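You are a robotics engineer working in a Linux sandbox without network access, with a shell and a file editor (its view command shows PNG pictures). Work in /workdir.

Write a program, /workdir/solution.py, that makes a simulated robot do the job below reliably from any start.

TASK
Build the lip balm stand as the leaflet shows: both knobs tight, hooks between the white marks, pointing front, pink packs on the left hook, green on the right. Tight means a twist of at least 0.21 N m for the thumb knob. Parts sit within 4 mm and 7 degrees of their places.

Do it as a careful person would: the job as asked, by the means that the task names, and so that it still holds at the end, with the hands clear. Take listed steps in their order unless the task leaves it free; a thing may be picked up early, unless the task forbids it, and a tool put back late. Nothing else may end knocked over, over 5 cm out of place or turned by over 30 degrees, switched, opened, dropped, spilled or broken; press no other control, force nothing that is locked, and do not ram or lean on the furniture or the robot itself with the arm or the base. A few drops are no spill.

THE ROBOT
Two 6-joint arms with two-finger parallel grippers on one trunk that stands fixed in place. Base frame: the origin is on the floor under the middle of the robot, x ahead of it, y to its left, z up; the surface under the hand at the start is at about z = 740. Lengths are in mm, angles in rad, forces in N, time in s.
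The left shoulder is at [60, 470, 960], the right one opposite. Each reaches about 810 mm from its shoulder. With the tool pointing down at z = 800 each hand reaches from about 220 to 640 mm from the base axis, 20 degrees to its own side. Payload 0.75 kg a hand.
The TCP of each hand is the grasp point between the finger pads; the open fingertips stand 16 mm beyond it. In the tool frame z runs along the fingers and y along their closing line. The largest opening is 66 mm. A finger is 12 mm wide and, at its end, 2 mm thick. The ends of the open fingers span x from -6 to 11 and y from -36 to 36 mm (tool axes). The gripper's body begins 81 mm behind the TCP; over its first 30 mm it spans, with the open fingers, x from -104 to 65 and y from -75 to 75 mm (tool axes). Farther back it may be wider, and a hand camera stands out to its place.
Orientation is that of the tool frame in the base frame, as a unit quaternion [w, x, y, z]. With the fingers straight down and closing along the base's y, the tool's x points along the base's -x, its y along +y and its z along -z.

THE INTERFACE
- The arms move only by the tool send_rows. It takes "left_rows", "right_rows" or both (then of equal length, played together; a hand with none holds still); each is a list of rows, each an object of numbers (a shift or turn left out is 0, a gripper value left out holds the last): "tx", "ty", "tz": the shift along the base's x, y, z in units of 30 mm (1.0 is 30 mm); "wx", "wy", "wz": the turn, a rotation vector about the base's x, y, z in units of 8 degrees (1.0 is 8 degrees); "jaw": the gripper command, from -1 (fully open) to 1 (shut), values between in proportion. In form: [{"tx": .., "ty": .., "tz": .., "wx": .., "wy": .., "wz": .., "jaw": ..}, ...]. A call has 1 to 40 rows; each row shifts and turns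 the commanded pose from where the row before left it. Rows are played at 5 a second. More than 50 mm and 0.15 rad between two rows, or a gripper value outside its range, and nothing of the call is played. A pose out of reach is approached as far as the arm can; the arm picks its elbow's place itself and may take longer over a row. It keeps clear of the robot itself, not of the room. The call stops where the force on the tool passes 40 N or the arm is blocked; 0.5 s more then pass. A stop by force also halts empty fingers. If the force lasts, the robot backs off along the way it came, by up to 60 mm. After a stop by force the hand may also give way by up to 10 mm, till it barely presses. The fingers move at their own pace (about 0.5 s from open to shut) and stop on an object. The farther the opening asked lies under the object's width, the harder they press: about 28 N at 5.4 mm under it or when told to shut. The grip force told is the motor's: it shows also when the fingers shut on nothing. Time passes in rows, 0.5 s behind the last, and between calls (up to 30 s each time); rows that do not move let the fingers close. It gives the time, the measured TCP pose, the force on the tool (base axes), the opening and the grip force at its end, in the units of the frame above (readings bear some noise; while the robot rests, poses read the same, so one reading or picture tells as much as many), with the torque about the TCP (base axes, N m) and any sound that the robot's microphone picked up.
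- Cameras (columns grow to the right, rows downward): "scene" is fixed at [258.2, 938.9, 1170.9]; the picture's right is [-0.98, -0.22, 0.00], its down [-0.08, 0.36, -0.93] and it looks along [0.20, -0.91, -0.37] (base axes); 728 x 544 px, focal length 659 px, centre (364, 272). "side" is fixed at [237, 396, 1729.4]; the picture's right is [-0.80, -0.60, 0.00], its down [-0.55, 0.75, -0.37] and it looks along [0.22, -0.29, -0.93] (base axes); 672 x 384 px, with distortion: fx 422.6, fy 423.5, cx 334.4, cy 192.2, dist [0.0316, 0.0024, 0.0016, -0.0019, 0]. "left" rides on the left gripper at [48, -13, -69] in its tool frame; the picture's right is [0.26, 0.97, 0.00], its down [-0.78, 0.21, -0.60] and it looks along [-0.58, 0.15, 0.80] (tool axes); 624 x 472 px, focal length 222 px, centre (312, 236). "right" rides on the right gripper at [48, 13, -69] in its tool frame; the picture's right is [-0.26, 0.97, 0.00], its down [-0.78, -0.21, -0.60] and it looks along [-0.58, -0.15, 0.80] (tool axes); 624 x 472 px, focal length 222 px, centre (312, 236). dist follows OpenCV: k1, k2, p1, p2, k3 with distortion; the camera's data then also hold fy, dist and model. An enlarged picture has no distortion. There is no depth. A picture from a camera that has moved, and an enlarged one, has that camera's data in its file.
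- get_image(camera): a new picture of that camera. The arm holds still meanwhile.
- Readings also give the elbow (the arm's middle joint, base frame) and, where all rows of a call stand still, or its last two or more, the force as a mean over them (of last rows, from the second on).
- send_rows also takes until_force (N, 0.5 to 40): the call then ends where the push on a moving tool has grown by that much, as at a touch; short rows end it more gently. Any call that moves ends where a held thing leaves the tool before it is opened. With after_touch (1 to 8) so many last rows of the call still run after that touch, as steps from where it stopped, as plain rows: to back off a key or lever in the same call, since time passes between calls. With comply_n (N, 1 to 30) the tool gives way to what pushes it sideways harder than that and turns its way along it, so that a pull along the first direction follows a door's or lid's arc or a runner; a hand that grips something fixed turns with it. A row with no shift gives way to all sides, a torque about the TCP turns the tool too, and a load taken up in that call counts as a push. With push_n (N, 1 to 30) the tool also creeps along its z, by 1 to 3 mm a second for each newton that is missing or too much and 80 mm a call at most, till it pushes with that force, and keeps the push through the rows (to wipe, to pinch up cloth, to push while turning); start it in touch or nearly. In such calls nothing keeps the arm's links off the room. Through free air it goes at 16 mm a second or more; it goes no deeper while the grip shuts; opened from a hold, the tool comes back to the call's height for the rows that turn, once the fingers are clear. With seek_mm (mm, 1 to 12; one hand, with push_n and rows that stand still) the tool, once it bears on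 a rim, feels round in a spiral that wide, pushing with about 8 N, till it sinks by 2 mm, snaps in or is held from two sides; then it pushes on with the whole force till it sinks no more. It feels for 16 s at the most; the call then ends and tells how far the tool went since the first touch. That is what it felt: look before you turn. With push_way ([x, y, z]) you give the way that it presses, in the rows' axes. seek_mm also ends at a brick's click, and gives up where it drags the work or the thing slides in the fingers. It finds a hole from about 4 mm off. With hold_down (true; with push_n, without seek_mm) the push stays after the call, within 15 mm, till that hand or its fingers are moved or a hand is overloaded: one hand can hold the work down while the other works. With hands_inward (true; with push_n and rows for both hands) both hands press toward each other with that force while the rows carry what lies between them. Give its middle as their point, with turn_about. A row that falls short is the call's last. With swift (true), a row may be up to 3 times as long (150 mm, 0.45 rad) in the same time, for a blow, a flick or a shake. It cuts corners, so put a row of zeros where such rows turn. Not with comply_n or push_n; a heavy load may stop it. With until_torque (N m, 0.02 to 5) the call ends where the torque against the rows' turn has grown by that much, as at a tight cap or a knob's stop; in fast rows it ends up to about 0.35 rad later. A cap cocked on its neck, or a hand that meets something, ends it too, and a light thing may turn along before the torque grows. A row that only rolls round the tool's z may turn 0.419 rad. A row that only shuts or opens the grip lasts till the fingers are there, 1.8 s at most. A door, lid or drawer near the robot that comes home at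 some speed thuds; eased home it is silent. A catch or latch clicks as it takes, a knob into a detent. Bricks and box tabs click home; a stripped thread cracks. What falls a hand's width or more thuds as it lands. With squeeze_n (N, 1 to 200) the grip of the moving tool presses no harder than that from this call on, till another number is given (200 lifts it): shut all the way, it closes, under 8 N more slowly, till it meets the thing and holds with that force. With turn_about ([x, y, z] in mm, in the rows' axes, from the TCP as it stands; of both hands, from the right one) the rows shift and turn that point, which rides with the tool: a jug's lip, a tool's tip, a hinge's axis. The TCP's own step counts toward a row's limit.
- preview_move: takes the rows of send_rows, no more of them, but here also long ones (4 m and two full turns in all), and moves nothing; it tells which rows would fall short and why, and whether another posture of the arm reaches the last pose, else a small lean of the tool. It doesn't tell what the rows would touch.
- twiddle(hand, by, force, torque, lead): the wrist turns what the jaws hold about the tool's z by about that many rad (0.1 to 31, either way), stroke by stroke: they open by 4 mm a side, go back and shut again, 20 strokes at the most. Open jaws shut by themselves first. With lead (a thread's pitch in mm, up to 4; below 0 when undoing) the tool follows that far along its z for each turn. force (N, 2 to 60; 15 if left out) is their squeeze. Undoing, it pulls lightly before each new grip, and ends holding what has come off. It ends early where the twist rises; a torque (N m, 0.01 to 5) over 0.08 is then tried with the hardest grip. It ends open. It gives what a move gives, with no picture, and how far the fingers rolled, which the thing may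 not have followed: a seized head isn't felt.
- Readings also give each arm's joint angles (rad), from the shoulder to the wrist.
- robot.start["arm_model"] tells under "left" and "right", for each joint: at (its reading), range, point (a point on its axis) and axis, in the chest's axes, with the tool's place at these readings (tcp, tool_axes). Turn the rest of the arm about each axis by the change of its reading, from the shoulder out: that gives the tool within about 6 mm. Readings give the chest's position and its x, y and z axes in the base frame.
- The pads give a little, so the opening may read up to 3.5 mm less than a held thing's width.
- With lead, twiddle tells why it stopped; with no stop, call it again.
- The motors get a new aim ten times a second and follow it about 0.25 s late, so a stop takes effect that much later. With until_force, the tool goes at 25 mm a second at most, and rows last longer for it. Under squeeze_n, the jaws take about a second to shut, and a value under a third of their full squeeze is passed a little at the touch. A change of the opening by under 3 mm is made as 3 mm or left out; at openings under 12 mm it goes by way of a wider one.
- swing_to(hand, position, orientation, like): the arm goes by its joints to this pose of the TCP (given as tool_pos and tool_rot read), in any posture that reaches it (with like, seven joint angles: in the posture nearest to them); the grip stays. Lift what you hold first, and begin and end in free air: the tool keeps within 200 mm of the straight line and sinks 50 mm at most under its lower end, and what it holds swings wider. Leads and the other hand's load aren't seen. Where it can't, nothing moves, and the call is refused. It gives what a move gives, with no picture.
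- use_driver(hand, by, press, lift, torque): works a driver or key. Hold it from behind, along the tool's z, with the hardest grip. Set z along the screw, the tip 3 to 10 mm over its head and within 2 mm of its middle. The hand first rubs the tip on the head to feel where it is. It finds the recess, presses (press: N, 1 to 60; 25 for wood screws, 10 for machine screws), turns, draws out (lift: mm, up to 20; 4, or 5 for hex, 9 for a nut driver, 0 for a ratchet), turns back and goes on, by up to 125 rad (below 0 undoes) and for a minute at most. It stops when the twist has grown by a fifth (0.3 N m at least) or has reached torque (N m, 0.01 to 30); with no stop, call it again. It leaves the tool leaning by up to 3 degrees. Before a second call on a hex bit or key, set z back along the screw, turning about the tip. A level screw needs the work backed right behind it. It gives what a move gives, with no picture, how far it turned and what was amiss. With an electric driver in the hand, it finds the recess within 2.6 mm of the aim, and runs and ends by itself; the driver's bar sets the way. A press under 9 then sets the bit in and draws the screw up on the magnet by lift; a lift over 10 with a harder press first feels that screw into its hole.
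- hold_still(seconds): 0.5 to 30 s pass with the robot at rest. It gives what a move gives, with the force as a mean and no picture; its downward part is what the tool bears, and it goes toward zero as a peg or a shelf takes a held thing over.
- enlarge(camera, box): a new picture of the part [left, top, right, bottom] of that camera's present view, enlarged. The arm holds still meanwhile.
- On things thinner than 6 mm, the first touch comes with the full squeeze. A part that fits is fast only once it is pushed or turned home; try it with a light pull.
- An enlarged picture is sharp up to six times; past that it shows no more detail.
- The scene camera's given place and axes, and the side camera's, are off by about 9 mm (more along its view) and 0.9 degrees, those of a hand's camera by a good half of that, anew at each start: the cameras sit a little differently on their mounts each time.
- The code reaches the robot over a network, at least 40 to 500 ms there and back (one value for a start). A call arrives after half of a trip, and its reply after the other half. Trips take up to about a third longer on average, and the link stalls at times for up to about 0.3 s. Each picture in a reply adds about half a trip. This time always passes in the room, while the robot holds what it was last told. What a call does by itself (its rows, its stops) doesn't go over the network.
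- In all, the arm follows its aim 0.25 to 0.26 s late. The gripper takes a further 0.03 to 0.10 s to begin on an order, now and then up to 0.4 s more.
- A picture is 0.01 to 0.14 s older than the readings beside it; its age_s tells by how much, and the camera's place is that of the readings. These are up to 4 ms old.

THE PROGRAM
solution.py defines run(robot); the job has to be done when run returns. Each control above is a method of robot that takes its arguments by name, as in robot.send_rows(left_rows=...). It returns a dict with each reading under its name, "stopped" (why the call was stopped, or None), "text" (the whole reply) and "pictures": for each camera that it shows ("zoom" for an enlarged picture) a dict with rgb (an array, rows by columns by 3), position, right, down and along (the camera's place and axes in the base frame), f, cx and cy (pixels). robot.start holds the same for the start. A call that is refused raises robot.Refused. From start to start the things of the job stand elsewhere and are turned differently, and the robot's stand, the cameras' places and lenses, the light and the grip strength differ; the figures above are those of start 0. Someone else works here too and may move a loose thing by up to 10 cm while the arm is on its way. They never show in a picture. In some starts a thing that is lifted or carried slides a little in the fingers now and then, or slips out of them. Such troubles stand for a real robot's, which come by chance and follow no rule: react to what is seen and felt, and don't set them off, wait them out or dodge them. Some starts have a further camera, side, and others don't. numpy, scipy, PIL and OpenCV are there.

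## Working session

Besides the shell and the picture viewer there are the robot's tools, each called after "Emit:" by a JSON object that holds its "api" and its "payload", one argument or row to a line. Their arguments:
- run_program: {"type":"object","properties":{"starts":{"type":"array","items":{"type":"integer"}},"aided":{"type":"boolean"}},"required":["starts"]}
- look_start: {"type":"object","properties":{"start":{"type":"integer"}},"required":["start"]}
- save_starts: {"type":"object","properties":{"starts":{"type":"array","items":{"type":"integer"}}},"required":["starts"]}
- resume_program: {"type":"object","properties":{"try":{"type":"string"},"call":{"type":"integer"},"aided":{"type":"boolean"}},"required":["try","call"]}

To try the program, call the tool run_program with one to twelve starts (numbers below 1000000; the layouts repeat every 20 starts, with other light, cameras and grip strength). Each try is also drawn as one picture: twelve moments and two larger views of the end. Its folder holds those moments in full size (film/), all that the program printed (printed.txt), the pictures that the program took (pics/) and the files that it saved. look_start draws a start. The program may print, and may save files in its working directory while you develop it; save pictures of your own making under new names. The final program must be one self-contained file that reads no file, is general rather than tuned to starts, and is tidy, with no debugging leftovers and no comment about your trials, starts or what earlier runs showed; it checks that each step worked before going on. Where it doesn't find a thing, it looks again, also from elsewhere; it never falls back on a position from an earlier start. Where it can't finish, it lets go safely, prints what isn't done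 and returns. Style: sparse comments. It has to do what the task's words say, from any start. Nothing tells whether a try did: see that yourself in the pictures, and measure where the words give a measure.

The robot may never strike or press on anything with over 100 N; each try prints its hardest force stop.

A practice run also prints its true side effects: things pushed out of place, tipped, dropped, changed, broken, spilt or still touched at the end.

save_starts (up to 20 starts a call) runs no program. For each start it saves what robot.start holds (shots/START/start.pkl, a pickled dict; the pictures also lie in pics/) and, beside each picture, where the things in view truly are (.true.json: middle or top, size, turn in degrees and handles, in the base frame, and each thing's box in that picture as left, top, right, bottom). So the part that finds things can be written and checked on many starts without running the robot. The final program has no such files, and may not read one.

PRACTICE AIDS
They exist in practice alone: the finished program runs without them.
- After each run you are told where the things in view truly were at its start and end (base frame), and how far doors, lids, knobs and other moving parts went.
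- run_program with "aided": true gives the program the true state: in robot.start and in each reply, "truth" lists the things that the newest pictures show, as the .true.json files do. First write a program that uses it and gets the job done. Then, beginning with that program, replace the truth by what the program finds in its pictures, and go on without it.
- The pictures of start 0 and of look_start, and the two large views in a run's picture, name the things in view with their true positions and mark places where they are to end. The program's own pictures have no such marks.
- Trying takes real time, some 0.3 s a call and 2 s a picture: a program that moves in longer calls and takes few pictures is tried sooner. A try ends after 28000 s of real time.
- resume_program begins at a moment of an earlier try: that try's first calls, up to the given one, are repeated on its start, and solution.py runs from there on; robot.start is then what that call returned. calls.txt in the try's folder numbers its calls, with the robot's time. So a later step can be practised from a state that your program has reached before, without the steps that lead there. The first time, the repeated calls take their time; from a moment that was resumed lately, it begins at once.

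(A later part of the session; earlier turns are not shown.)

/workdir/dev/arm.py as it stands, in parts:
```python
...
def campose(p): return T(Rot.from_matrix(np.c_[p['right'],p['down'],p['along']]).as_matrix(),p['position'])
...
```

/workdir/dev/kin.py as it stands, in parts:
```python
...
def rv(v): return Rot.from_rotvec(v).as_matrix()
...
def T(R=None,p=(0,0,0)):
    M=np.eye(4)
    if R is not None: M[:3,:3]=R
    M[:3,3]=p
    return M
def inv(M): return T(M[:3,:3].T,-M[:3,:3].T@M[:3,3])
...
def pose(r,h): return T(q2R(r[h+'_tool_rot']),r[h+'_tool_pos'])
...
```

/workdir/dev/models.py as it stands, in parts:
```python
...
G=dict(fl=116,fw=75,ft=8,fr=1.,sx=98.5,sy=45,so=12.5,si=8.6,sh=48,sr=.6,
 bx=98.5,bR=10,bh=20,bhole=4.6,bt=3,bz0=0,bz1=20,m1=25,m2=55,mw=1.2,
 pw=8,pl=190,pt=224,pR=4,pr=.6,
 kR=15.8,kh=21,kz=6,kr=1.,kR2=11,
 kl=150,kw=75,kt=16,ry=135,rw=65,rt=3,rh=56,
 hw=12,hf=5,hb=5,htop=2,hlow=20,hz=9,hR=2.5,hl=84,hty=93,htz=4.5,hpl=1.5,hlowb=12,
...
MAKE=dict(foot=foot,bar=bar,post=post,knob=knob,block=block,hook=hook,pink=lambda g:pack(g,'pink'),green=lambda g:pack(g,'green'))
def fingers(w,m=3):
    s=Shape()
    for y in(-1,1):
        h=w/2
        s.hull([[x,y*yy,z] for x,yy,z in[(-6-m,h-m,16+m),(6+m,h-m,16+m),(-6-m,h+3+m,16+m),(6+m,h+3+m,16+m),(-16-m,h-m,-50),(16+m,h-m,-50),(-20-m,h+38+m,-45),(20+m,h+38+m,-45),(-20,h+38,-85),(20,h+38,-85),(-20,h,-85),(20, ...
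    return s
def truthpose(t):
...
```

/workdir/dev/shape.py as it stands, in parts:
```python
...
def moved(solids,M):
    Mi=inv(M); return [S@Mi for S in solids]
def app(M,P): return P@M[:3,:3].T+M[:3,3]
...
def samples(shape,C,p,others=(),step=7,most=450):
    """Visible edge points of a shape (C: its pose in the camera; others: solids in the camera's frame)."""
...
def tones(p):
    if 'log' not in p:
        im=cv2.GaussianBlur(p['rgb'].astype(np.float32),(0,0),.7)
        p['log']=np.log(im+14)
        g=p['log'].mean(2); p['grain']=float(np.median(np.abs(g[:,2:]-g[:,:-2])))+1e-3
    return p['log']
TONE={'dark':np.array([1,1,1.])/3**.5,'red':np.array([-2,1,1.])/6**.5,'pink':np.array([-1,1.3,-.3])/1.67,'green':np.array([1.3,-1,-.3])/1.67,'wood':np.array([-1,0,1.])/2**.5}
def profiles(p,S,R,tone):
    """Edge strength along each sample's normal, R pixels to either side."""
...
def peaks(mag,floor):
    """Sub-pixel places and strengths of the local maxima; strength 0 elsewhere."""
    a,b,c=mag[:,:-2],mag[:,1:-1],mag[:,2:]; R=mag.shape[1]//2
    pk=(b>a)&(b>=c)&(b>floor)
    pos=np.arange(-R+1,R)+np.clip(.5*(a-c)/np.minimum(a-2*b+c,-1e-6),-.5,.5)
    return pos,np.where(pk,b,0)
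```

View /workdir/tmp/a.png

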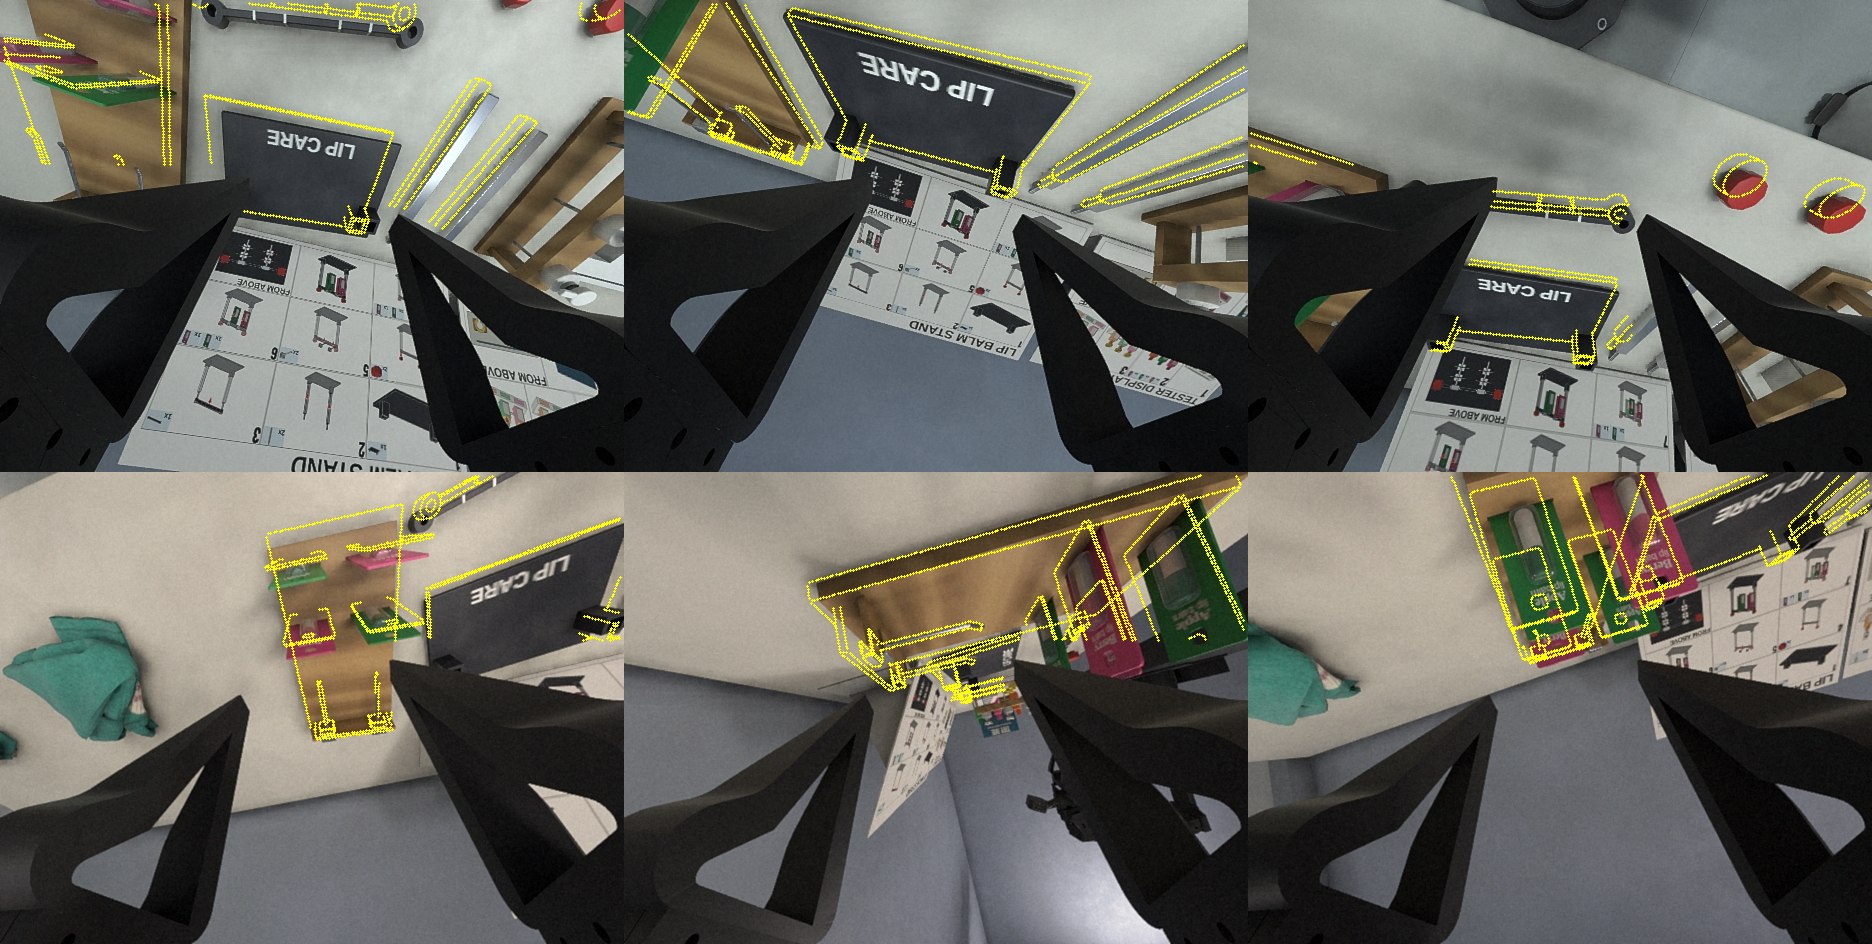

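```bash
cd /workdir; cat > dev/fit.py <<'E'
from shape import *

def nudge(M,d):
    """M shifted by d[:3] and turned about its own origin by d[3:], both in the base's axes."""
    return T(rv(d[3:6])@M[:3,:3],M[:3,3]+d[:3])
def skew(v): return np.array([[0,-v[2],v[1]],[v[2],0,-v[0]],[-v[1],v[0],0]])

class Link:
    """One shape in one picture. cam and obj map the state to a pose and its 6 x n derivative."""
    def __init__(s,pic,cam,shape,obj,others=lambda x:[],name='',slack=.12):
        s.pic,s.cam,s.shape,s.obj,s.others,s.name,s.slack=pic,cam,shape,obj,others,name,slack
    def sample(s,x,B,step=7,most=350):
        (Cw,Jc),(Ow,Jo)=s.cam(x),s.obj(x); Ci=inv(Cw)
        S=samples(s.shape,Ci@Ow,s.pic,moved(s.others(x),Ci),step,most)
        W=app(Ow,S['P']); Pc=S['Pc']; Jc,Jo=Jc@B,Jo@B
        def vel(J,o): return J[None,:3]+np.cross(J[3:].T[None],(W-o)[:,None]).transpose(0,2,1)
        V=np.einsum('ij,njk->nik',Ci[:3,:3],vel(Jo,Ow[:3,3])-vel(Jc,Cw[:3,3]))
        k=s.pic['f']/Pc[:,2]
        S['J']=k[:,None,None]*(V[:,:2]-(Pc[:,:2]/Pc[:,2:])[:,:,None]*V[:,2:])
        S['Jn']=np.einsum('ni,nik->nk',S['n'],S['J']); S['k']=k
        return S

def oriented(p,tone,rho):
    """For 16 directions: how clear an edge that faces that way lies within rho pixels."""
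    key=('map',tone,rho)
    if key not in p:
        im=tones(p); sc=1 if rho<4 else 2 if rho<12 else 3
        if sc>1: im=cv2.resize(im,None,fx=1/sc,fy=1/sc,interpolation=cv2.INTER_AREA)
        im=cv2.GaussianBlur(im,(0,0),.6)
        gx,gy=cv2.Sobel(im,-1,1,0,scale=.25),cv2.Sobel(im,-1,0,1,scale=.25)
        if tone: v=TONE[tone].astype(np.float32)*(1 if tone=='dark' else 2); gx,gy=gx@v,gy@v
        else:
            k=np.argmax(gx*gx+gy*gy,2)[...,None]; gx,gy=[np.take_along_axis(g,k,2)[...,0]*1.6 for g in(gx,gy)]
        m=np.hypot(gx,gy); an=np.arctan2(gy,gx); m=np.maximum(m-2*p['grain']/sc,0); m=m/(m+(.2 if tone=='dark' else .08))
        r=max(1,int(round(rho/sc))); ker=cv2.getStructuringElement(cv2.MORPH_ELLIPSE,(2*r+1,2*r+1)); out=[]
        for b in range(16 if tone else 8):
            c=np.cos(an-b*np.pi/8); c=c if tone else np.abs(c)
            q=cv2.blur(cv2.dilate((m*np.clip((c-.88)/.08,0,1)).astype(np.float32),ker),(r|1,r|1))
            out.append(q-.6*cv2.blur(q,(8*r+9,8*r+9)))
        p[key]=(np.array(out if tone else out+out),sc)
    return p[key]

def coarse(links,Ss,keep,reach):
    """Grid search along the directions in which the prior lets the outline move most."""
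    J=np.concatenate([S['J'] for S in Ss]); n=len(J); Jn=np.concatenate([S['Jn'] for S in Ss])
    w,V=np.linalg.eigh(Jn.T@Jn/n); o=np.argsort(-w); sig=np.sqrt(np.maximum(w[o],0)); V=V[:,o]
    if sig[0]*reach<4: return [np.zeros(len(V))],max(2.,sig[0]*reach)
    for rho in(2,3,4,6,8,11,15,20,28,40,56,80):
        cnt=[int(reach*s/(.9*rho)+.35) for s in sig[:5]]
        if np.prod([2.*c+1 for c in cnt])<=30000: break
    ax=[np.arange(-c,c+1)*(.9*rho/s) if c else np.zeros(1) for c,s in zip(cnt,sig)]
    Z=np.stack(np.meshgrid(*ax,indexing='ij'),-1).reshape(-1,len(ax)); Z=Z[(Z*Z).sum(1)<=reach**2*1.15].astype(np.float32)
    V=V[:,:len(ax)]; score=np.zeros(len(Z)); tot=0
    for L,S in zip(links,Ss):
        k=np.arange(0,len(S['x']),max(1,n//110))
        if not len(k): continue
        maps,sc=oriented(L.pic,L.shape.tone,rho); H,W=maps.shape[1:]
        X=((S['x'][k]+.5)[:,:,None].astype(np.float32)+(S['J'][k]@V).astype(np.float32)@Z.T)/sc
        u=np.clip(X[:,0].astype(np.int32),0,W-1); v=np.clip(X[:,1].astype(np.int32),0,H-1); pol=S['pol'][k]
        b=np.round(np.arctan2(S['n'][k,1],S['n'][k,0])*8/np.pi).astype(int)+8*(pol<0)
        val=maps[b[:,None]%16,v,u]; free=pol==0
        if L.shape.tone and free.any(): val[free]=.5*np.maximum(val[free],maps[(b[free,None]+8)%16,v[free],u[free]])
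        score+=S['w'][k]@val; tot+=S['w'][k].sum()
    score=score/tot-.004*(Z*Z).sum(1); out=[]; Zp=Z*sig[:len(ax)]
    for _ in range(keep):
        i=np.argmax(score)
        if score[i]<-5: break
        out.append(V@Z[i]); score[np.linalg.norm(Zp-Zp[i],axis=1)<2*rho]=-9
    return out,1.3*rho+np.linalg.norm(sig[5:])

def settle(links,x0,B,z,rad,rounds):
    """Robust fit of the outline to the nearest clear edges, from rad pixels down to a fraction of one."""
    for it in range(rounds):
        Ss=[L.sample(x0+B@z,B) for L in links]; R=int(2*rad+4); pos=[];st=[];sg=[];share=[];sl=[]
        for L,S in zip(links,Ss):
            if not len(S['x']): continue
            mag=profiles(L.pic,S,R,L.shape.tone); g=L.pic['grain']; a,b=peaks(mag,1.6*g+.008)
            pos.append(a); st.append(b/(b+.06+3*g)); s=np.hypot(.35,L.slack*S['k']); sg.append(s)
            cnt=np.bincount(S['g'])[S['g']]; share.append(S['w']*np.minimum(1,(2.5+cnt*S['step']/200)/cnt))
        if sum(map(len,pos))<6: return None
        pos,st,sg,share=map(np.concatenate,(pos,st,sg,share)); Jn=np.concatenate([S['Jn'] for S in Ss]); wt=np.concatenate([S['w'] for S in Ss])
        dz=np.zeros_like(z); ar=np.arange(len(pos))
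        for wide in np.geomspace(max(rad,.6),max(.5,rad/4) if it<rounds-1 else .4,7):
            s=np.hypot(sg*1.3,wide); d=pos-(Jn@dz)[:,None]
            lik=st*np.exp(-.5*(d/s[:,None])**2); j=lik.argmax(1); l=lik[ar,j]
            w=share*l/(l+.12)*np.minimum(1,.25+st[ar,j])/np.hypot(sg,wide*.3)**2
            A=(Jn.T*w)@Jn; Hs=A+np.eye(len(z)); dz=np.linalg.solve(Hs,Jn.T@(w*pos[ar,j])-z)
        z=z+dz; rad=max(1.,rad/3)
    res=pos[ar,j]-Jn@dz; good=(st[ar,j]>0)*np.exp(-.5*(res/np.hypot(sg*1.3,.5))**2); hit=good*np.minimum(1,st[ar,j]*2.5); i=0; parts={}
    for L,S in zip(links,Ss):
        m=len(S['x']); S['hit']=hit[i:i+m]; S['at']=S['x']+S['n']*pos[ar,j][i:i+m,None]; S['wt']=w[i:i+m]; S['x']=S['x']+S['J']@dz; i+=m
        a=parts.setdefault(L.name,np.zeros(2)); a+=[S['hit']@S['w'],S['w'].sum()]
    return dict(z=z,H=Hs,q=float(hit@wt/wt.sum()),n=len(wt),S=Ss,parts={k:(v[0]/(v[1]+1e-9),v[1]) for k,v in parts.items()},far=float(z@z))

def fit(links,x0,P,keep=4,reach=3.):
    """Posterior of the state after matching the links' outlines, with the quality of the match."""
    rows=[]
    for L in links: rows+=[L.cam(x0)[1],L.obj(x0)[1]]
    J=np.concatenate(rows)*np.tile([1,1,1,200,200,200],len(rows))[:,None]; PJ=P@J.T
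    w,V=np.linalg.eigh(J@PJ); k=w>1e-6; B=PJ@V[:,k]/np.sqrt(w[k])
    Ss=[L.sample(x0,B) for L in links]
    if sum(len(S['x']) for S in Ss)<6: return None
    Z,rad=coarse(links,Ss,keep,reach); best=None
    for z in Z:
        r=settle(links,x0,B,z,rad,2 if rad<5 else 3)
        if r:
            r['merit']=r['q']*min(1,r['n']/(.7*sum(len(S['x']) for S in Ss)))**.5-.003*r['far']
            if best is None or r['merit']>best['merit']: best=r
    if best is None: return None
    r=settle(links,x0,B,best['z'],1.5,1) or best
    r['x']=x0+B@r['z']; r['P']=P+B@(np.linalg.inv(r['H'])-np.eye(B.shape[1]))@B.T
    return r

def draw(links,r,ims=None):
    ims={} if ims is None else ims
    for L,S in zip(links,r['S']):
        im=ims.setdefault(id(L.pic),L.pic['rgb'][...,::-1].copy())
        for x,h in zip(S['x'],S['hit']): cv2.circle(im,tuple(np.round(x*8).astype(int)),7,(0,255,0) if h>.5 else (0,200,255) if h>.2 else (0,0,255),-1,cv2.LINE_AA,3)
    return list(ims.values())
E
cat > dev/geo.py <<'E'
"""offline: independent pose per (view, object), then geometry by fixed associations"""
import sys; sys.path.insert(0,'/workdir/dev')
from arm import *
from models import *
from fit import *
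import json,os
np.set_printoptions(precision=2,suppress=True,linewidth=200)
if os.path.exists('/workdir/dev/G.json'): G.update(json.load(open('/workdir/dev/G.json')))
def views(pics):
    V=[]
    for p in pics:
        if V and p['cam']==V[-1][0]['cam'] and np.abs(p['position']-V[-1][0]['position']).max()<1.5: V[-1].append(p)
        else: V.append([p])
    return V
def montage(ims,fn,n=3,sc=1):
    ims=[cv2.resize(i,(624,472)) for i in ims]; ims=ims+[ims[0]*0]*(-len(ims)%n)
    cv2.imwrite(fn,cv2.resize(np.vstack([np.hstack(ims[i:i+n]) for i in range(0,len(ims),n)]),None,fx=sc,fy=sc,interpolation=cv2.INTER_AREA))
def things(st):
    o=[truthpose(t) for t in st['truth']]; o=[(n,M) for n,M in o if n]
    blk=[M for n,M in o if n=='block']; out=[]
    for n,M in o:
        if n=='pack':
            if not blk: continue
            c=app(inv(blk[0]),M[:3,3]); n='pink' if (c[0]<0)==(c[1]<-90) else 'green'
        out.append((n,M))
    return out
def solve_view(st,V,objs,use,osig=(1,.012),w=66):
    cam=V[0]['cam']; X=inv(pose(st,cam))@campose(st['pictures'][cam]); C0=campose(V[0]); sh={n:MAKE[n](G) for n in MAKE}
    N=6+6*len(objs); P=np.zeros((N,N)); P[:6,:6]=np.diag([7,7,7,.05,.05,.05])**2
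    for i,(n,M) in enumerate(objs):
        a,b=osig if n not in('hook','pink','green') else (1.5,.04)
        P[6+6*i:12+6*i,6+6*i:12+6*i]=np.diag([a,a,.05 if n not in('hook','pink','green') else 1.5,.001 if n not in('hook','pink','green') else b,.001 if n not in('hook','pink','green') else b,b if n!='knob' else 1e-3])**2
    I=np.eye(N); x=np.zeros(N); fin=fingers(w,7).solids
    camf=lambda x:(nudge(C0,x[:6]),I[:6])
    def link(p,i):
        oth=lambda x:moved(fin,camf(x)[0]@inv(X))+[S for j,(n,M) in enumerate(objs) if j!=i and n in('pink','green','block','foot') for S in moved(sh[n].solids,nudge(M,x[6+6*j:12+6*j]))]
        return Link(p,camf,sh[objs[i][0]],lambda x:(nudge(objs[i][1],x[6+6*i:12+6*i]),I[6+6*i:12+6*i]),oth,(objs[i][0],i),slack=.25)
    first=[link(V[0],i) for i,(n,M) in enumerate(objs) if n in('foot','bar','knob','block','pink','green')]
    r=fit(first,x,P)
    links=[link(p,i) for p in V for i,(n,M) in enumerate(objs) if n in use]
    Bm=np.linalg.cholesky(P+1e-12*I); z=np.linalg.solve(Bm,r['x'])
    r=settle(links,x,Bm,z,3,3); r['x']=Bm@r['z']; r['P']=Bm@np.linalg.inv(r['H'])@Bm.T
    return links,r,camf(r['x'])[0]
if __name__=='__main__':
    st,pics=pickle.load(open('runs/008_start18/pics.pkl','rb')); objs=things(st); ims=[]
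    for V in views(pics):
        links,r,C=solve_view(st,V,objs,list(MAKE))
        C0=campose(V[0]); print(V[0]['tag'],round(r['q'],2),r['x'][:3],np.degrees(r['x'][3:6]),np.sqrt(np.diag(r['P']))[:3])
        ims+=draw(links,r)
    montage([ims[i] for i in map(int,sys.argv[1:])],'tmp/a.png')
E
time python3 dev/geo.py 0 6 7 13 14 19 25 28 35
```

```text
top 0.72 [1.43 2.64 4.24] [-3.35  2.03 -0.27] [0.61 0.73 0.14]
top2 0.55 [  9.   -15.46  10.33] [-0.2   3.69 -0.39] [1.   0.92 0.26]
obl 0.54 [  7.6  -14.87   3.59] [0.95 3.48 3.8 ] [0.73 0.93 0.42]
bar 0.68 [  0.03 -16.02   1.36] [0.03 1.29 1.96] [0.57 0.84 0.51]
knob 0.64 [-0.72  1.41 10.19] [-4.49  1.81  2.49] [0.65 1.31 0.53]
post 0.79 [-1.86 -2.51  2.14] [-2.73  0.45  1.22] [0.87 0.84 0.5 ]
blk 0.68 [-21.45   3.71   3.45] [ 0.13 -1.8  -0.35] [1.11 0.74 0.68]
hook 0.58 [ 13.85 -11.65  -5.39] [ 3.63  1.09 -0.77] [1.21 1.07 0.74]
hookside 0.57 [-1.   -9.92 -2.18] [ 1.98  0.5  -2.96] [1.01 0.62 0.32]
packside 0.66 [ 2.21 -8.97 -3.32] [ 1.88  0.36 -1.83] [0.92 0.65 0.38]
packfront 0.6 [-4.88 -1.43 -6.17] [ 0.65  0.55 -3.44] [0.74 0.94 0.58]
real	0m6.471s
user	0m11.247s
sys	0m0.432s
```

View /workdir/tmp/a.png

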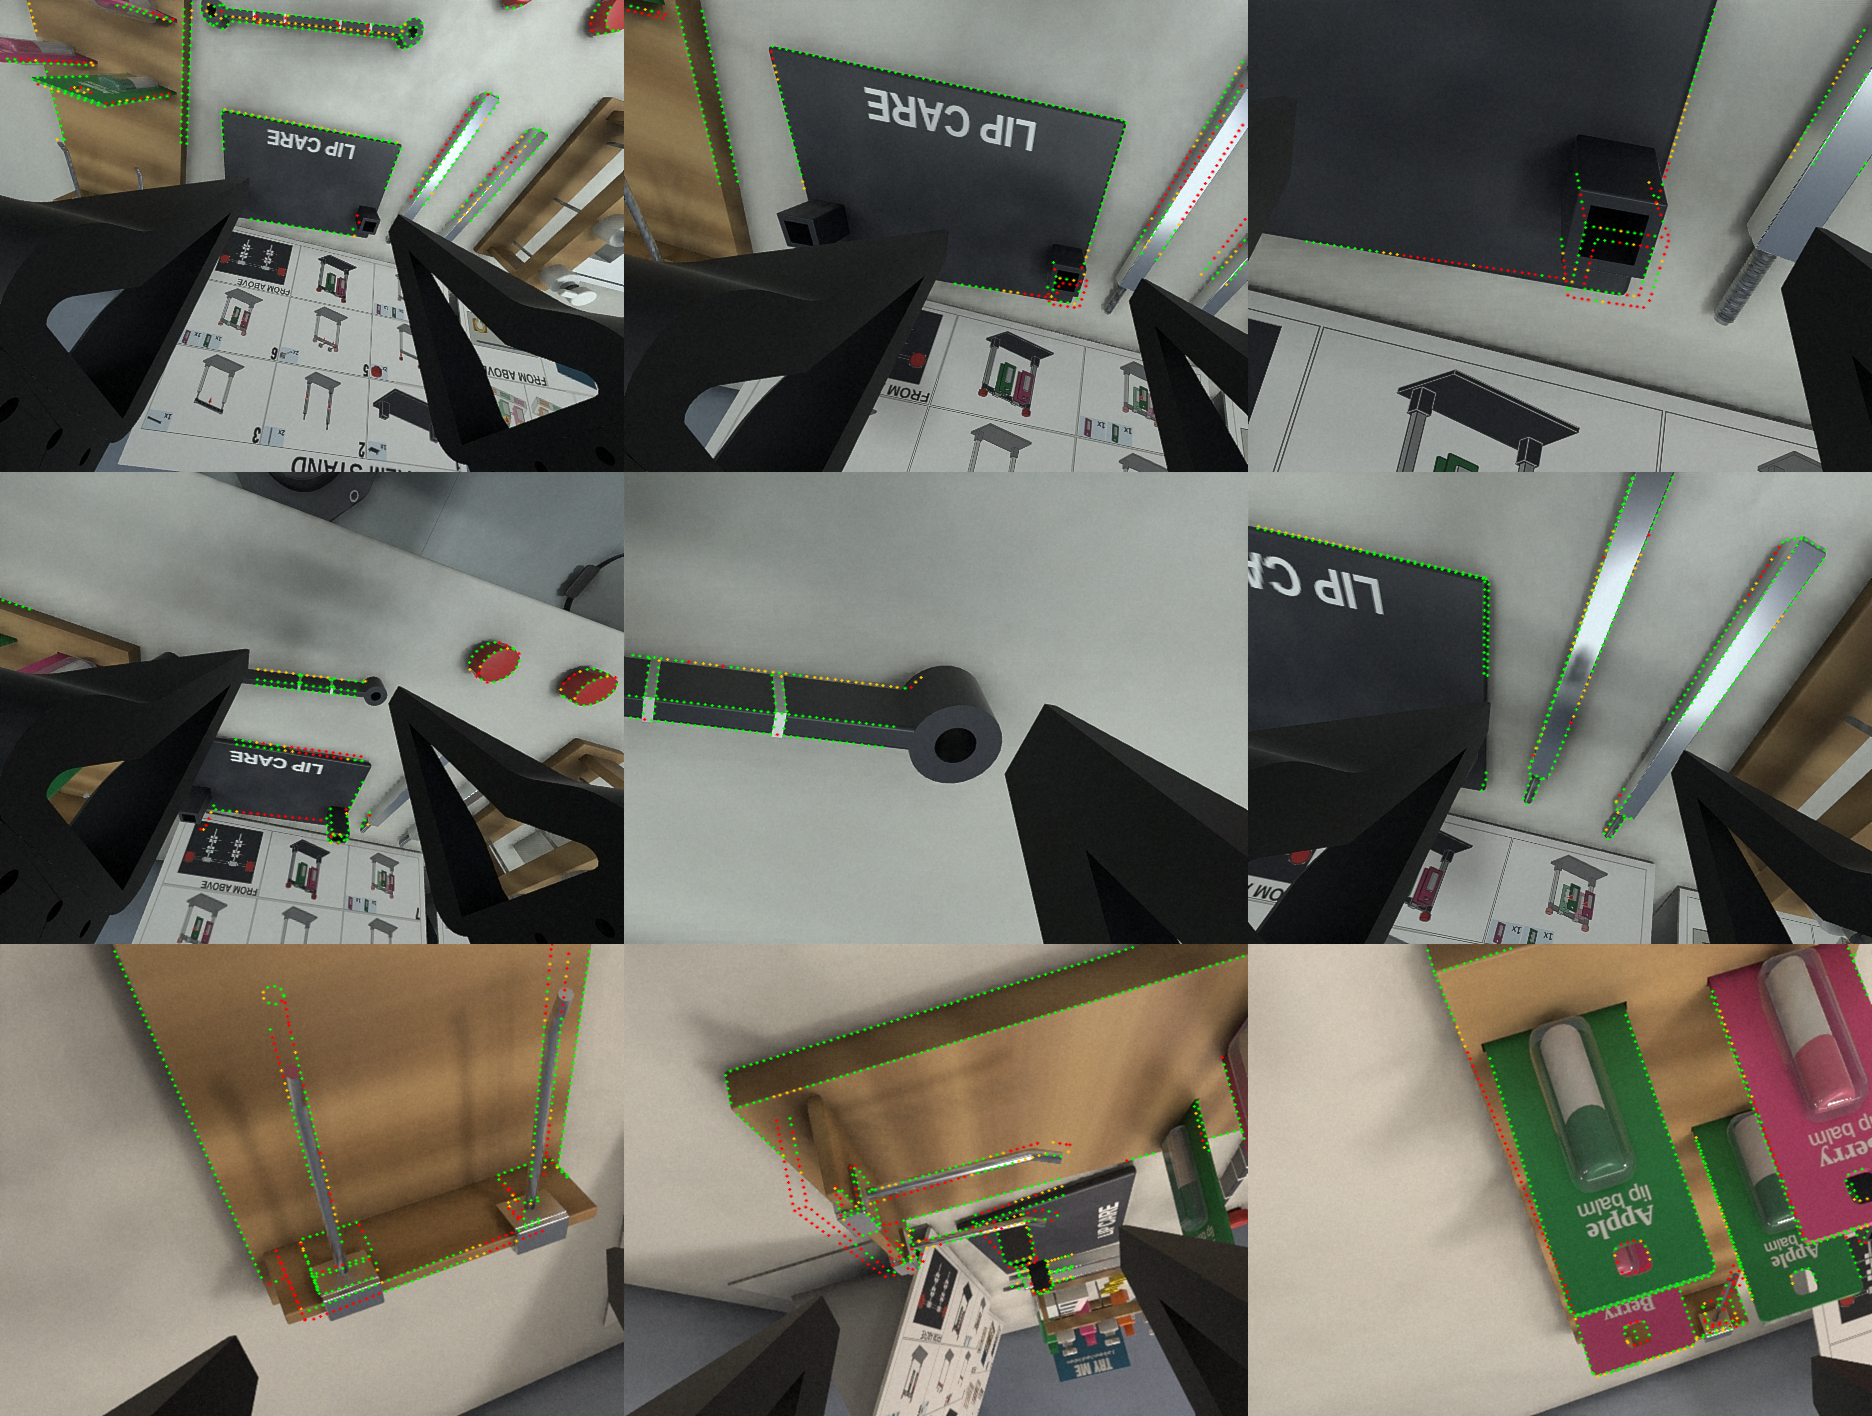

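```bash
cd /workdir; ls; ls dev tmp runs; wc -l dev/*.py
```

```text
dev
pics
runs
shots
solution.py
start0
tmp
dev:
__pycache__
arm.py
fit.py
geo.py
kin.py
models.py
shape.py

runs:
002_start18
003_start0
004_start10
005_start0
006_start0
006_start1
007_start18
008_start18
009_start18
010_start18
011_start18

tmp:
a.png
an1.py
an2.py
an3.py
an4.py
an5.py
b.png
c.png
g.py
m_left_0.png
m_left_10.png
m_right_0.png
m_right_10.png
m_scene_0.png
m_scene_10.png
m_side_0.png
m_side_10.png
mont.py
ov.py
sum.py
   45 dev/arm.py
  119 dev/fit.py
   50 dev/geo.py
   44 dev/kin.py
   81 dev/models.py
  118 dev/shape.py
  457 total
```

```bash
cd /workdir; cat dev/kin.py dev/arm.py dev/shape.py
```

```text
import numpy as np
from scipy.spatial.transform import Rotation as Rot
def rv(v): return Rot.from_rotvec(v).as_matrix()
def logr(R): return Rot.from_matrix(R).as_rotvec()
def Rx(a): return rv([a,0,0])
def Ry(a): return rv([0,a,0])
def Rz(a): return rv([0,0,a])
def T(R=None,p=(0,0,0)):
    M=np.eye(4)
    if R is not None: M[:3,:3]=R
    M[:3,3]=p
    return M
def inv(M): return T(M[:3,:3].T,-M[:3,:3].T@M[:3,3])
def q2R(q): return Rot.from_quat([q[1],q[2],q[3],q[0]]).as_matrix()
def R2q(R):
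    q=Rot.from_matrix(R).as_quat(); return [float(q[3]),float(q[0]),float(q[1]),float(q[2])]
IDX=[0,1,3,4,5,6]
class Kin:
    def __init__(s,start,h):
        m=start['arm_model'][h]; c=np.array(start['chest position']); c=np.array([0,0,960.])
        s.at=np.array(m['at'])[IDX]; s.rng=np.array(m['range'])[IDX]
        s.pt=np.array(m['point'])[IDX]+c; s.ax=np.array(m['axis'])[IDX]; s.ax/=np.linalg.norm(s.ax,axis=1)[:,None]
        s.M=T(Rot.from_matrix(np.array(m['tool_axes']).T).as_matrix(),np.array(m['tcp'])+c)
    def fk(s,q,jac=False):
        A=np.eye(4); P=[];W=[]
        for i in range(6):
            P.append(A[:3,:3]@s.pt[i]+A[:3,3]); W.append(A[:3,:3]@s.ax[i])
            R=rv(s.ax[i]*(q[i]-s.at[i])); A=A@T(R,s.pt[i]-R@s.pt[i])
        M=A@s.M
        if not jac: return M
        P=np.array(P);W=np.array(W)
        return M,np.vstack([np.cross(W,M[:3,3]-P).T,W.T])
    def ik(s,M,q):
        q=np.array(q,float)
        for _ in range(100):
            A,J=s.fk(q,True); e=np.r_[M[:3,3]-A[:3,3],200*logr(M[:3,:3]@A[:3,:3].T)]
            if np.abs(e).max()<1e-3: return q
            J[3:]*=200; d=J.T@np.linalg.solve(J@J.T+np.eye(6),e); q+=d*min(1,.3/np.abs(d).max())
        return None
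def pose(r,h): return T(q2R(r[h+'_tool_rot']),r[h+'_tool_pos'])
def joints(r,h): return np.array(r[h+'_joint angles'])[IDX]
def row(A,B):
    d=(B[:3,3]-A[:3,3])/30; w=np.degrees(logr(B[:3,:3]@A[:3,:3].T))/8
    return dict(zip(('tx','ty','tz','wx','wy','wz'),map(float,np.r_[d,w])))
from kin import *
import cv2,pickle
DOWN=np.diag([-1,1,-1.])
def campose(p): return T(Rot.from_matrix(np.c_[p['right'],p['down'],p['along']]).as_matrix(),p['position'])
def toolrot(z,y):
    z=np.array(z,float)/np.linalg.norm(z); y=np.array(y,float); y=y-z*(y@z); y/=np.linalg.norm(y)
    return np.c_[np.cross(y,z),y,z]
class Arm:
    def __init__(s,robot,h):
        s.r=robot;s.h=h;s.K=Kin(robot.start,h); s.cmd=pose(robot.start,h); s.last=robot.start
        s.X=inv(s.cmd)@campose(robot.start['pictures'][h]) if h in robot.start.get('pictures',{}) else None
    def M(s): return pose(s.last,s.h)
    def q(s): return joints(s.last,s.h)
    def send(s,Ms,jaw=None,**kw):
        rows=[]
        for M in Ms:
            rows.append(row(s.cmd,M)); s.cmd=M
            if jaw is not None: rows[-1]['jaw']=float(jaw)
        for k in range(0,len(rows),40):
            s.last=s.r.send_rows(**{s.h+'_rows':rows[k:k+40]},**kw)
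            if s.last['stopped']: print(s.h,'stopped:',s.last['stopped']); break
        return s.last
    def line(s,B,step=30,**kw):
        A=s.cmd; w=logr(B[:3,:3]@A[:3,:3].T); d=B[:3,3]-A[:3,3]
        n=int(max(np.linalg.norm(d)/step,np.linalg.norm(w)/.13)+1)
        return s.send([T(rv(w*t)@A[:3,:3],A[:3,3]+d*t) for t in np.arange(1,n+1)/n],**kw)
    def fine(s,B,n=3,tol=1):
        for i in range(n):
            M=s.M(); e=B[:3,3]-M[:3,3]
            if np.linalg.norm(e)<tol: break
            s.line(T(rv(logr(B[:3,:3]@M[:3,:3].T))@s.cmd[:3,:3],s.cmd[:3,3]+e))
    def grip(s,w,**kw):
        return s.send([s.cmd]*2,jaw=1-2*w/66,**kw)
PICS=[]
def shot(robot,cam,box=None,tag='',arms=()):
    r=robot.get_image(camera=cam) if box is None else robot.enlarge(camera=cam,box=[int(round(b)) for b in box])
    p=dict(r['pictures'][cam if box is None else 'zoom']); p['cam']=cam;p['tag']=tag;p['truth']=r.get('truth');p['q']={a.h:a.q() for a in arms}
    cv2.imwrite(f'p{len(PICS):03d}_{cam}_{tag}.png',p['rgb'][...,::-1]); PICS.append(p); return p
def proj(p,W):
    c=inv(campose(p)); w=np.atleast_2d(W)@c[:3,:3].T+c[:3,3]; return w[:,:2]/w[:,2:]*p['f']+[p['cx'],p['cy']]
def zoomat(robot,cam,full,W,z,**kw):
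    u,v=proj(full,W)[0]; H,Wd=full['rgb'].shape[:2]; a,b=Wd/2/z,H/2/z
    u=np.clip(u,a,Wd-a);v=np.clip(v,b,H-b)
    return shot(robot,cam,[u-a,v-b,u+a,v+b],**kw)
def save(robot): pickle.dump((robot.start,PICS),open('pics.pkl','wb'))
import cv2
import numpy as np
from kin import *

class Shape:
    """Edges (centre line, bevel radius, the two face normals) and convex solids that hide them."""
    def __init__(s,tone=None):
        s.E=[]; s.solids=[]; s.tone=tone; s.ng=0; s._a=None
    def edge(s,a,b,n1,n2,r=0.,side=0,w=1.,pol=1,group=None):
        if group is None: s.ng+=1; group=s.ng
        s.E.append(np.r_[a,b,n1,n2,r,side,w,pol,group])
    def loop(s,pts,n,w=1.,pol=1,wall=0,r=0.,smooth=False):
        """Closed outline, anticlockwise about n; wall 1: rim of a solid, -1: rim of a hole, 0: print."""
        pts=np.asarray(pts,float); n=np.asarray(n,float); g0=s.ng
        for i in range(len(pts)):
            a,b=pts[i],pts[(i+1)%len(pts)]; o=np.cross(b-a,n); o/=np.linalg.norm(o)
            g=g0+1+(i*6//len(pts) if smooth else i)
            if wall>0: s.edge(a-r*(o+n),b-r*(o+n),n,o,r,0,w,pol,g)
            else: s.edge(a,b,n,o*(wall if wall else 1),0,2 if wall==0 else 3,w,pol,g)
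        s.ng=g
    def hull(s,pts):
        from scipy.spatial import ConvexHull
        s.solids.append(np.unique(ConvexHull(np.asarray(pts,float)).equations.round(4),axis=0))
    def box(s,lo,hi,r=0.,skip=(),w=1.,solid=True,wz=None):
        lo=np.array(lo,float);hi=np.array(hi,float);I=np.eye(3)
        for k in range(3):
            i,j=(k+1)%3,(k+2)%3
            for si in(-1,1):
                for sj in(-1,1):
                    if si*(i+1) in skip or sj*(j+1) in skip: continue
                    a=lo+r;b=hi-r
                    a[i]=b[i]=(hi[i]-r if si>0 else lo[i]+r); a[j]=b[j]=(hi[j]-r if sj>0 else lo[j]+r)
                    low=(i==2 and si<0)or(j==2 and sj<0)
                    s.edge(a,b,si*I[i],sj*I[j],r,w=w if wz is None or not low else wz)
        if solid: s.solids.append(np.r_[np.c_[I,-hi+r*.5],np.c_[-I,lo+r*.5]])
    def rod(s,a,b,R,ends=(1,1),w=1.,r=0.,n=24,sides=1.):
        a=np.array(a,float);b=np.array(b,float);t=(b-a)/np.linalg.norm(b-a)
        u=np.cross(t,[1,0,0] if abs(t[0])<.9 else [0,1,0]);u/=np.linalg.norm(u);v=np.cross(t,u)
        an=np.arange(n)*2*np.pi/n; ring=np.outer(np.cos(an),u)+np.outer(np.sin(an),v)
        if sides:
            for sd in(-1,1): s.edge(a+r*t,b-r*t,0*t,0*t,R,sd,w*sides)
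        k=R*(1+(np.pi/n)**2/3)
        if ends[0]: s.loop(a+k*ring[::-1],-t,w*ends[0],1,1,r,True)
        if ends[1]: s.loop(b+k*ring,t,w*ends[1],1,1,r,True)
        nr=ring[::2]
        s.solids.append(np.r_[np.c_[nr,-nr@a-R*.95+r*.4],[np.r_[t,-t@b+r*.5]],[np.r_[-t,t@a+r*.5]]])
    def arr(s):
        if s._a is None: s._a=np.array(s.E)
        return s._a
    def lines(s,eye):
        """The edges as seen from eye: ends, outward direction, visible, silhouette."""
        E=s.arr(); a,b,n1,n2,r,side=E[:,0:3],E[:,3:6],E[:,6:9],E[:,9:12],E[:,12:13],E[:,13]
        v=eye-(a+b)/2; t=b-a; t=t/np.linalg.norm(t,axis=1)[:,None]
        v=v-t*(v*t).sum(1)[:,None]; d=np.linalg.norm(v,axis=1)[:,None]+1e-9; v=v/d
        f1,f2=(n1*v).sum(1),(n2*v).sum(1); cyl=np.abs(side)==1; flat=side>=2
        u=np.cross(t,v); m=n1+n2
        u*=np.where(cyl,side,np.where((u*np.where(flat[:,None],n2,m)).sum(1)>=0,1,-1))[:,None]
        sil=cyl|((f1>0)!=(f2>0))&~flat
        vis=cyl|np.where(flat,f1>.08,(f1>0)|(f2>0))
        off=np.where(sil[:,None],u+v*r/d,m/(np.linalg.norm(m,axis=1)[:,None]+1e-9))*r
        return a+off,b+off,u,vis,sil|flat

def hidden(P,eye,solids,margin=0.,gap=.6):
    D=eye-P; L=np.linalg.norm(D,axis=1); hid=np.zeros(len(P),bool)
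    for S in solids:
        num=-(P@S[:,:3].T+S[:,3]-margin); den=D@S[:,:3].T
        den=np.where(np.abs(den)<1e-9,1e-9,den); t=num/den
        lo=np.where(den<0,t,0).max(1); hi=np.where(den>0,t,1).min(1)
        hid|=(np.minimum(hi,1)-np.maximum(lo,0))*L>gap
    return hid
def moved(solids,M):
    Mi=inv(M); return [S@Mi for S in solids]
def app(M,P): return P@M[:3,:3].T+M[:3,3]
def pix(p,Pc): return Pc[...,:2]/np.maximum(Pc[...,2:],1e-3)*p['f']+[p['cx']-.5,p['cy']-.5]

def samples(shape,C,p,others=(),step=7,most=450):
    """Visible edge points of a shape (C: its pose in the camera; others: solids in the camera's frame)."""
    eye=inv(C)[:3,3]; a,b,u,vis,sil=shape.lines(eye); E=shape.arr()
    idx=np.nonzero(vis&(E[:,14]>0))[0]; H,W=p['rgb'].shape[:2]
    n=np.maximum(2,(np.linalg.norm(b-a,axis=1)[idx]/.4).astype(int))
    e=np.repeat(idx,n); nn=np.repeat(n,n); fr=(np.arange(n.sum())-np.repeat(np.cumsum(n)-n,n)+.5)/nn
    t=(b-a)[e]; P=a[e]+t*fr[:,None]; Pc=app(C,P); x=pix(p,Pc)
    d=pix(p,app(C,P+t/nn[:,None]))-x; L=np.linalg.norm(d,axis=1)
    ok=(Pc[:,2]>15)&(x[:,0]>3)&(x[:,0]<W-4)&(x[:,1]>3)&(x[:,1]<H-4)
    c=np.cumsum(L*ok); step=max(step,c[-1]/most) if len(c) else step
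    k=np.nonzero(np.diff(np.r_[0,np.floor(c/step+.5)])>0)[0]
    k=k[~hidden(P[k],eye,shape.solids,-.05)]
    k=k[~hidden(Pc[k],np.zeros(3),others)]
    nrm=np.c_[-d[k,1],d[k,0]]/(L[k,None]+1e-9)
    out=pix(p,app(C,P[k]+u[e[k]]*.2))-x[k]; nrm*=np.where((out*nrm).sum(1)>=0,1,-1)[:,None]
    return dict(e=e[k],fr=fr[k],P=P[k],Pc=Pc[k],x=x[k],n=nrm,pol=E[e[k],15]*sil[e[k]],w=E[e[k],14],g=E[e[k],16].astype(int),step=step)

def tones(p):
    if 'log' not in p:
        im=cv2.GaussianBlur(p['rgb'].astype(np.float32),(0,0),.7)
        p['log']=np.log(im+14)
        g=p['log'].mean(2); p['grain']=float(np.median(np.abs(g[:,2:]-g[:,:-2])))+1e-3
    return p['log']
TONE={'dark':np.array([1,1,1.])/3**.5,'red':np.array([-2,1,1.])/6**.5,'pink':np.array([-1,1.3,-.3])/1.67,'green':np.array([1.3,-1,-.3])/1.67,'wood':np.array([-1,0,1.])/2**.5}
def profiles(p,S,R,tone):
    """Edge strength along each sample's normal, R pixels to either side."""
    im=tones(p); k=np.arange(-R-1,R+2,dtype=np.float32); n=S['n']; t=np.c_[-n[:,1],n[:,0]]; acc=0
    for o in(-2.4,-1.2,0,1.2,2.4):
        X=(S['x']+o*t)[:,None,:]+k[None,:,None]*n[:,None,:]; X=X.astype(np.float32)
        acc=acc+cv2.remap(im,X[...,0],X[...,1],cv2.INTER_LINEAR,borderMode=cv2.BORDER_REPLICATE)
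    g=(acc[:,2:]-acc[:,:-2])/5
    mag=np.linalg.norm(g,axis=2)
    if tone:
        sg=(g@TONE[tone].astype(np.float32))*S['pol'][:,None]
        if tone=='dark': mag=np.where(S['pol'][:,None]!=0,np.where(sg>0,mag,0),mag)
        else: mag=np.where(S['pol'][:,None]!=0,np.maximum(sg,0)*1.5,mag*.6)
    return mag
def peaks(mag,floor):
    """Sub-pixel places and strengths of the local maxima; strength 0 elsewhere."""
    a,b,c=mag[:,:-2],mag[:,1:-1],mag[:,2:]; R=mag.shape[1]//2
    pk=(b>a)&(b>=c)&(b>floor)
    pos=np.arange(-R+1,R)+np.clip(.5*(a-c)/np.minimum(a-2*b+c,-1e-6),-.5,.5)
    return pos,np.where(pk,b,0)
```

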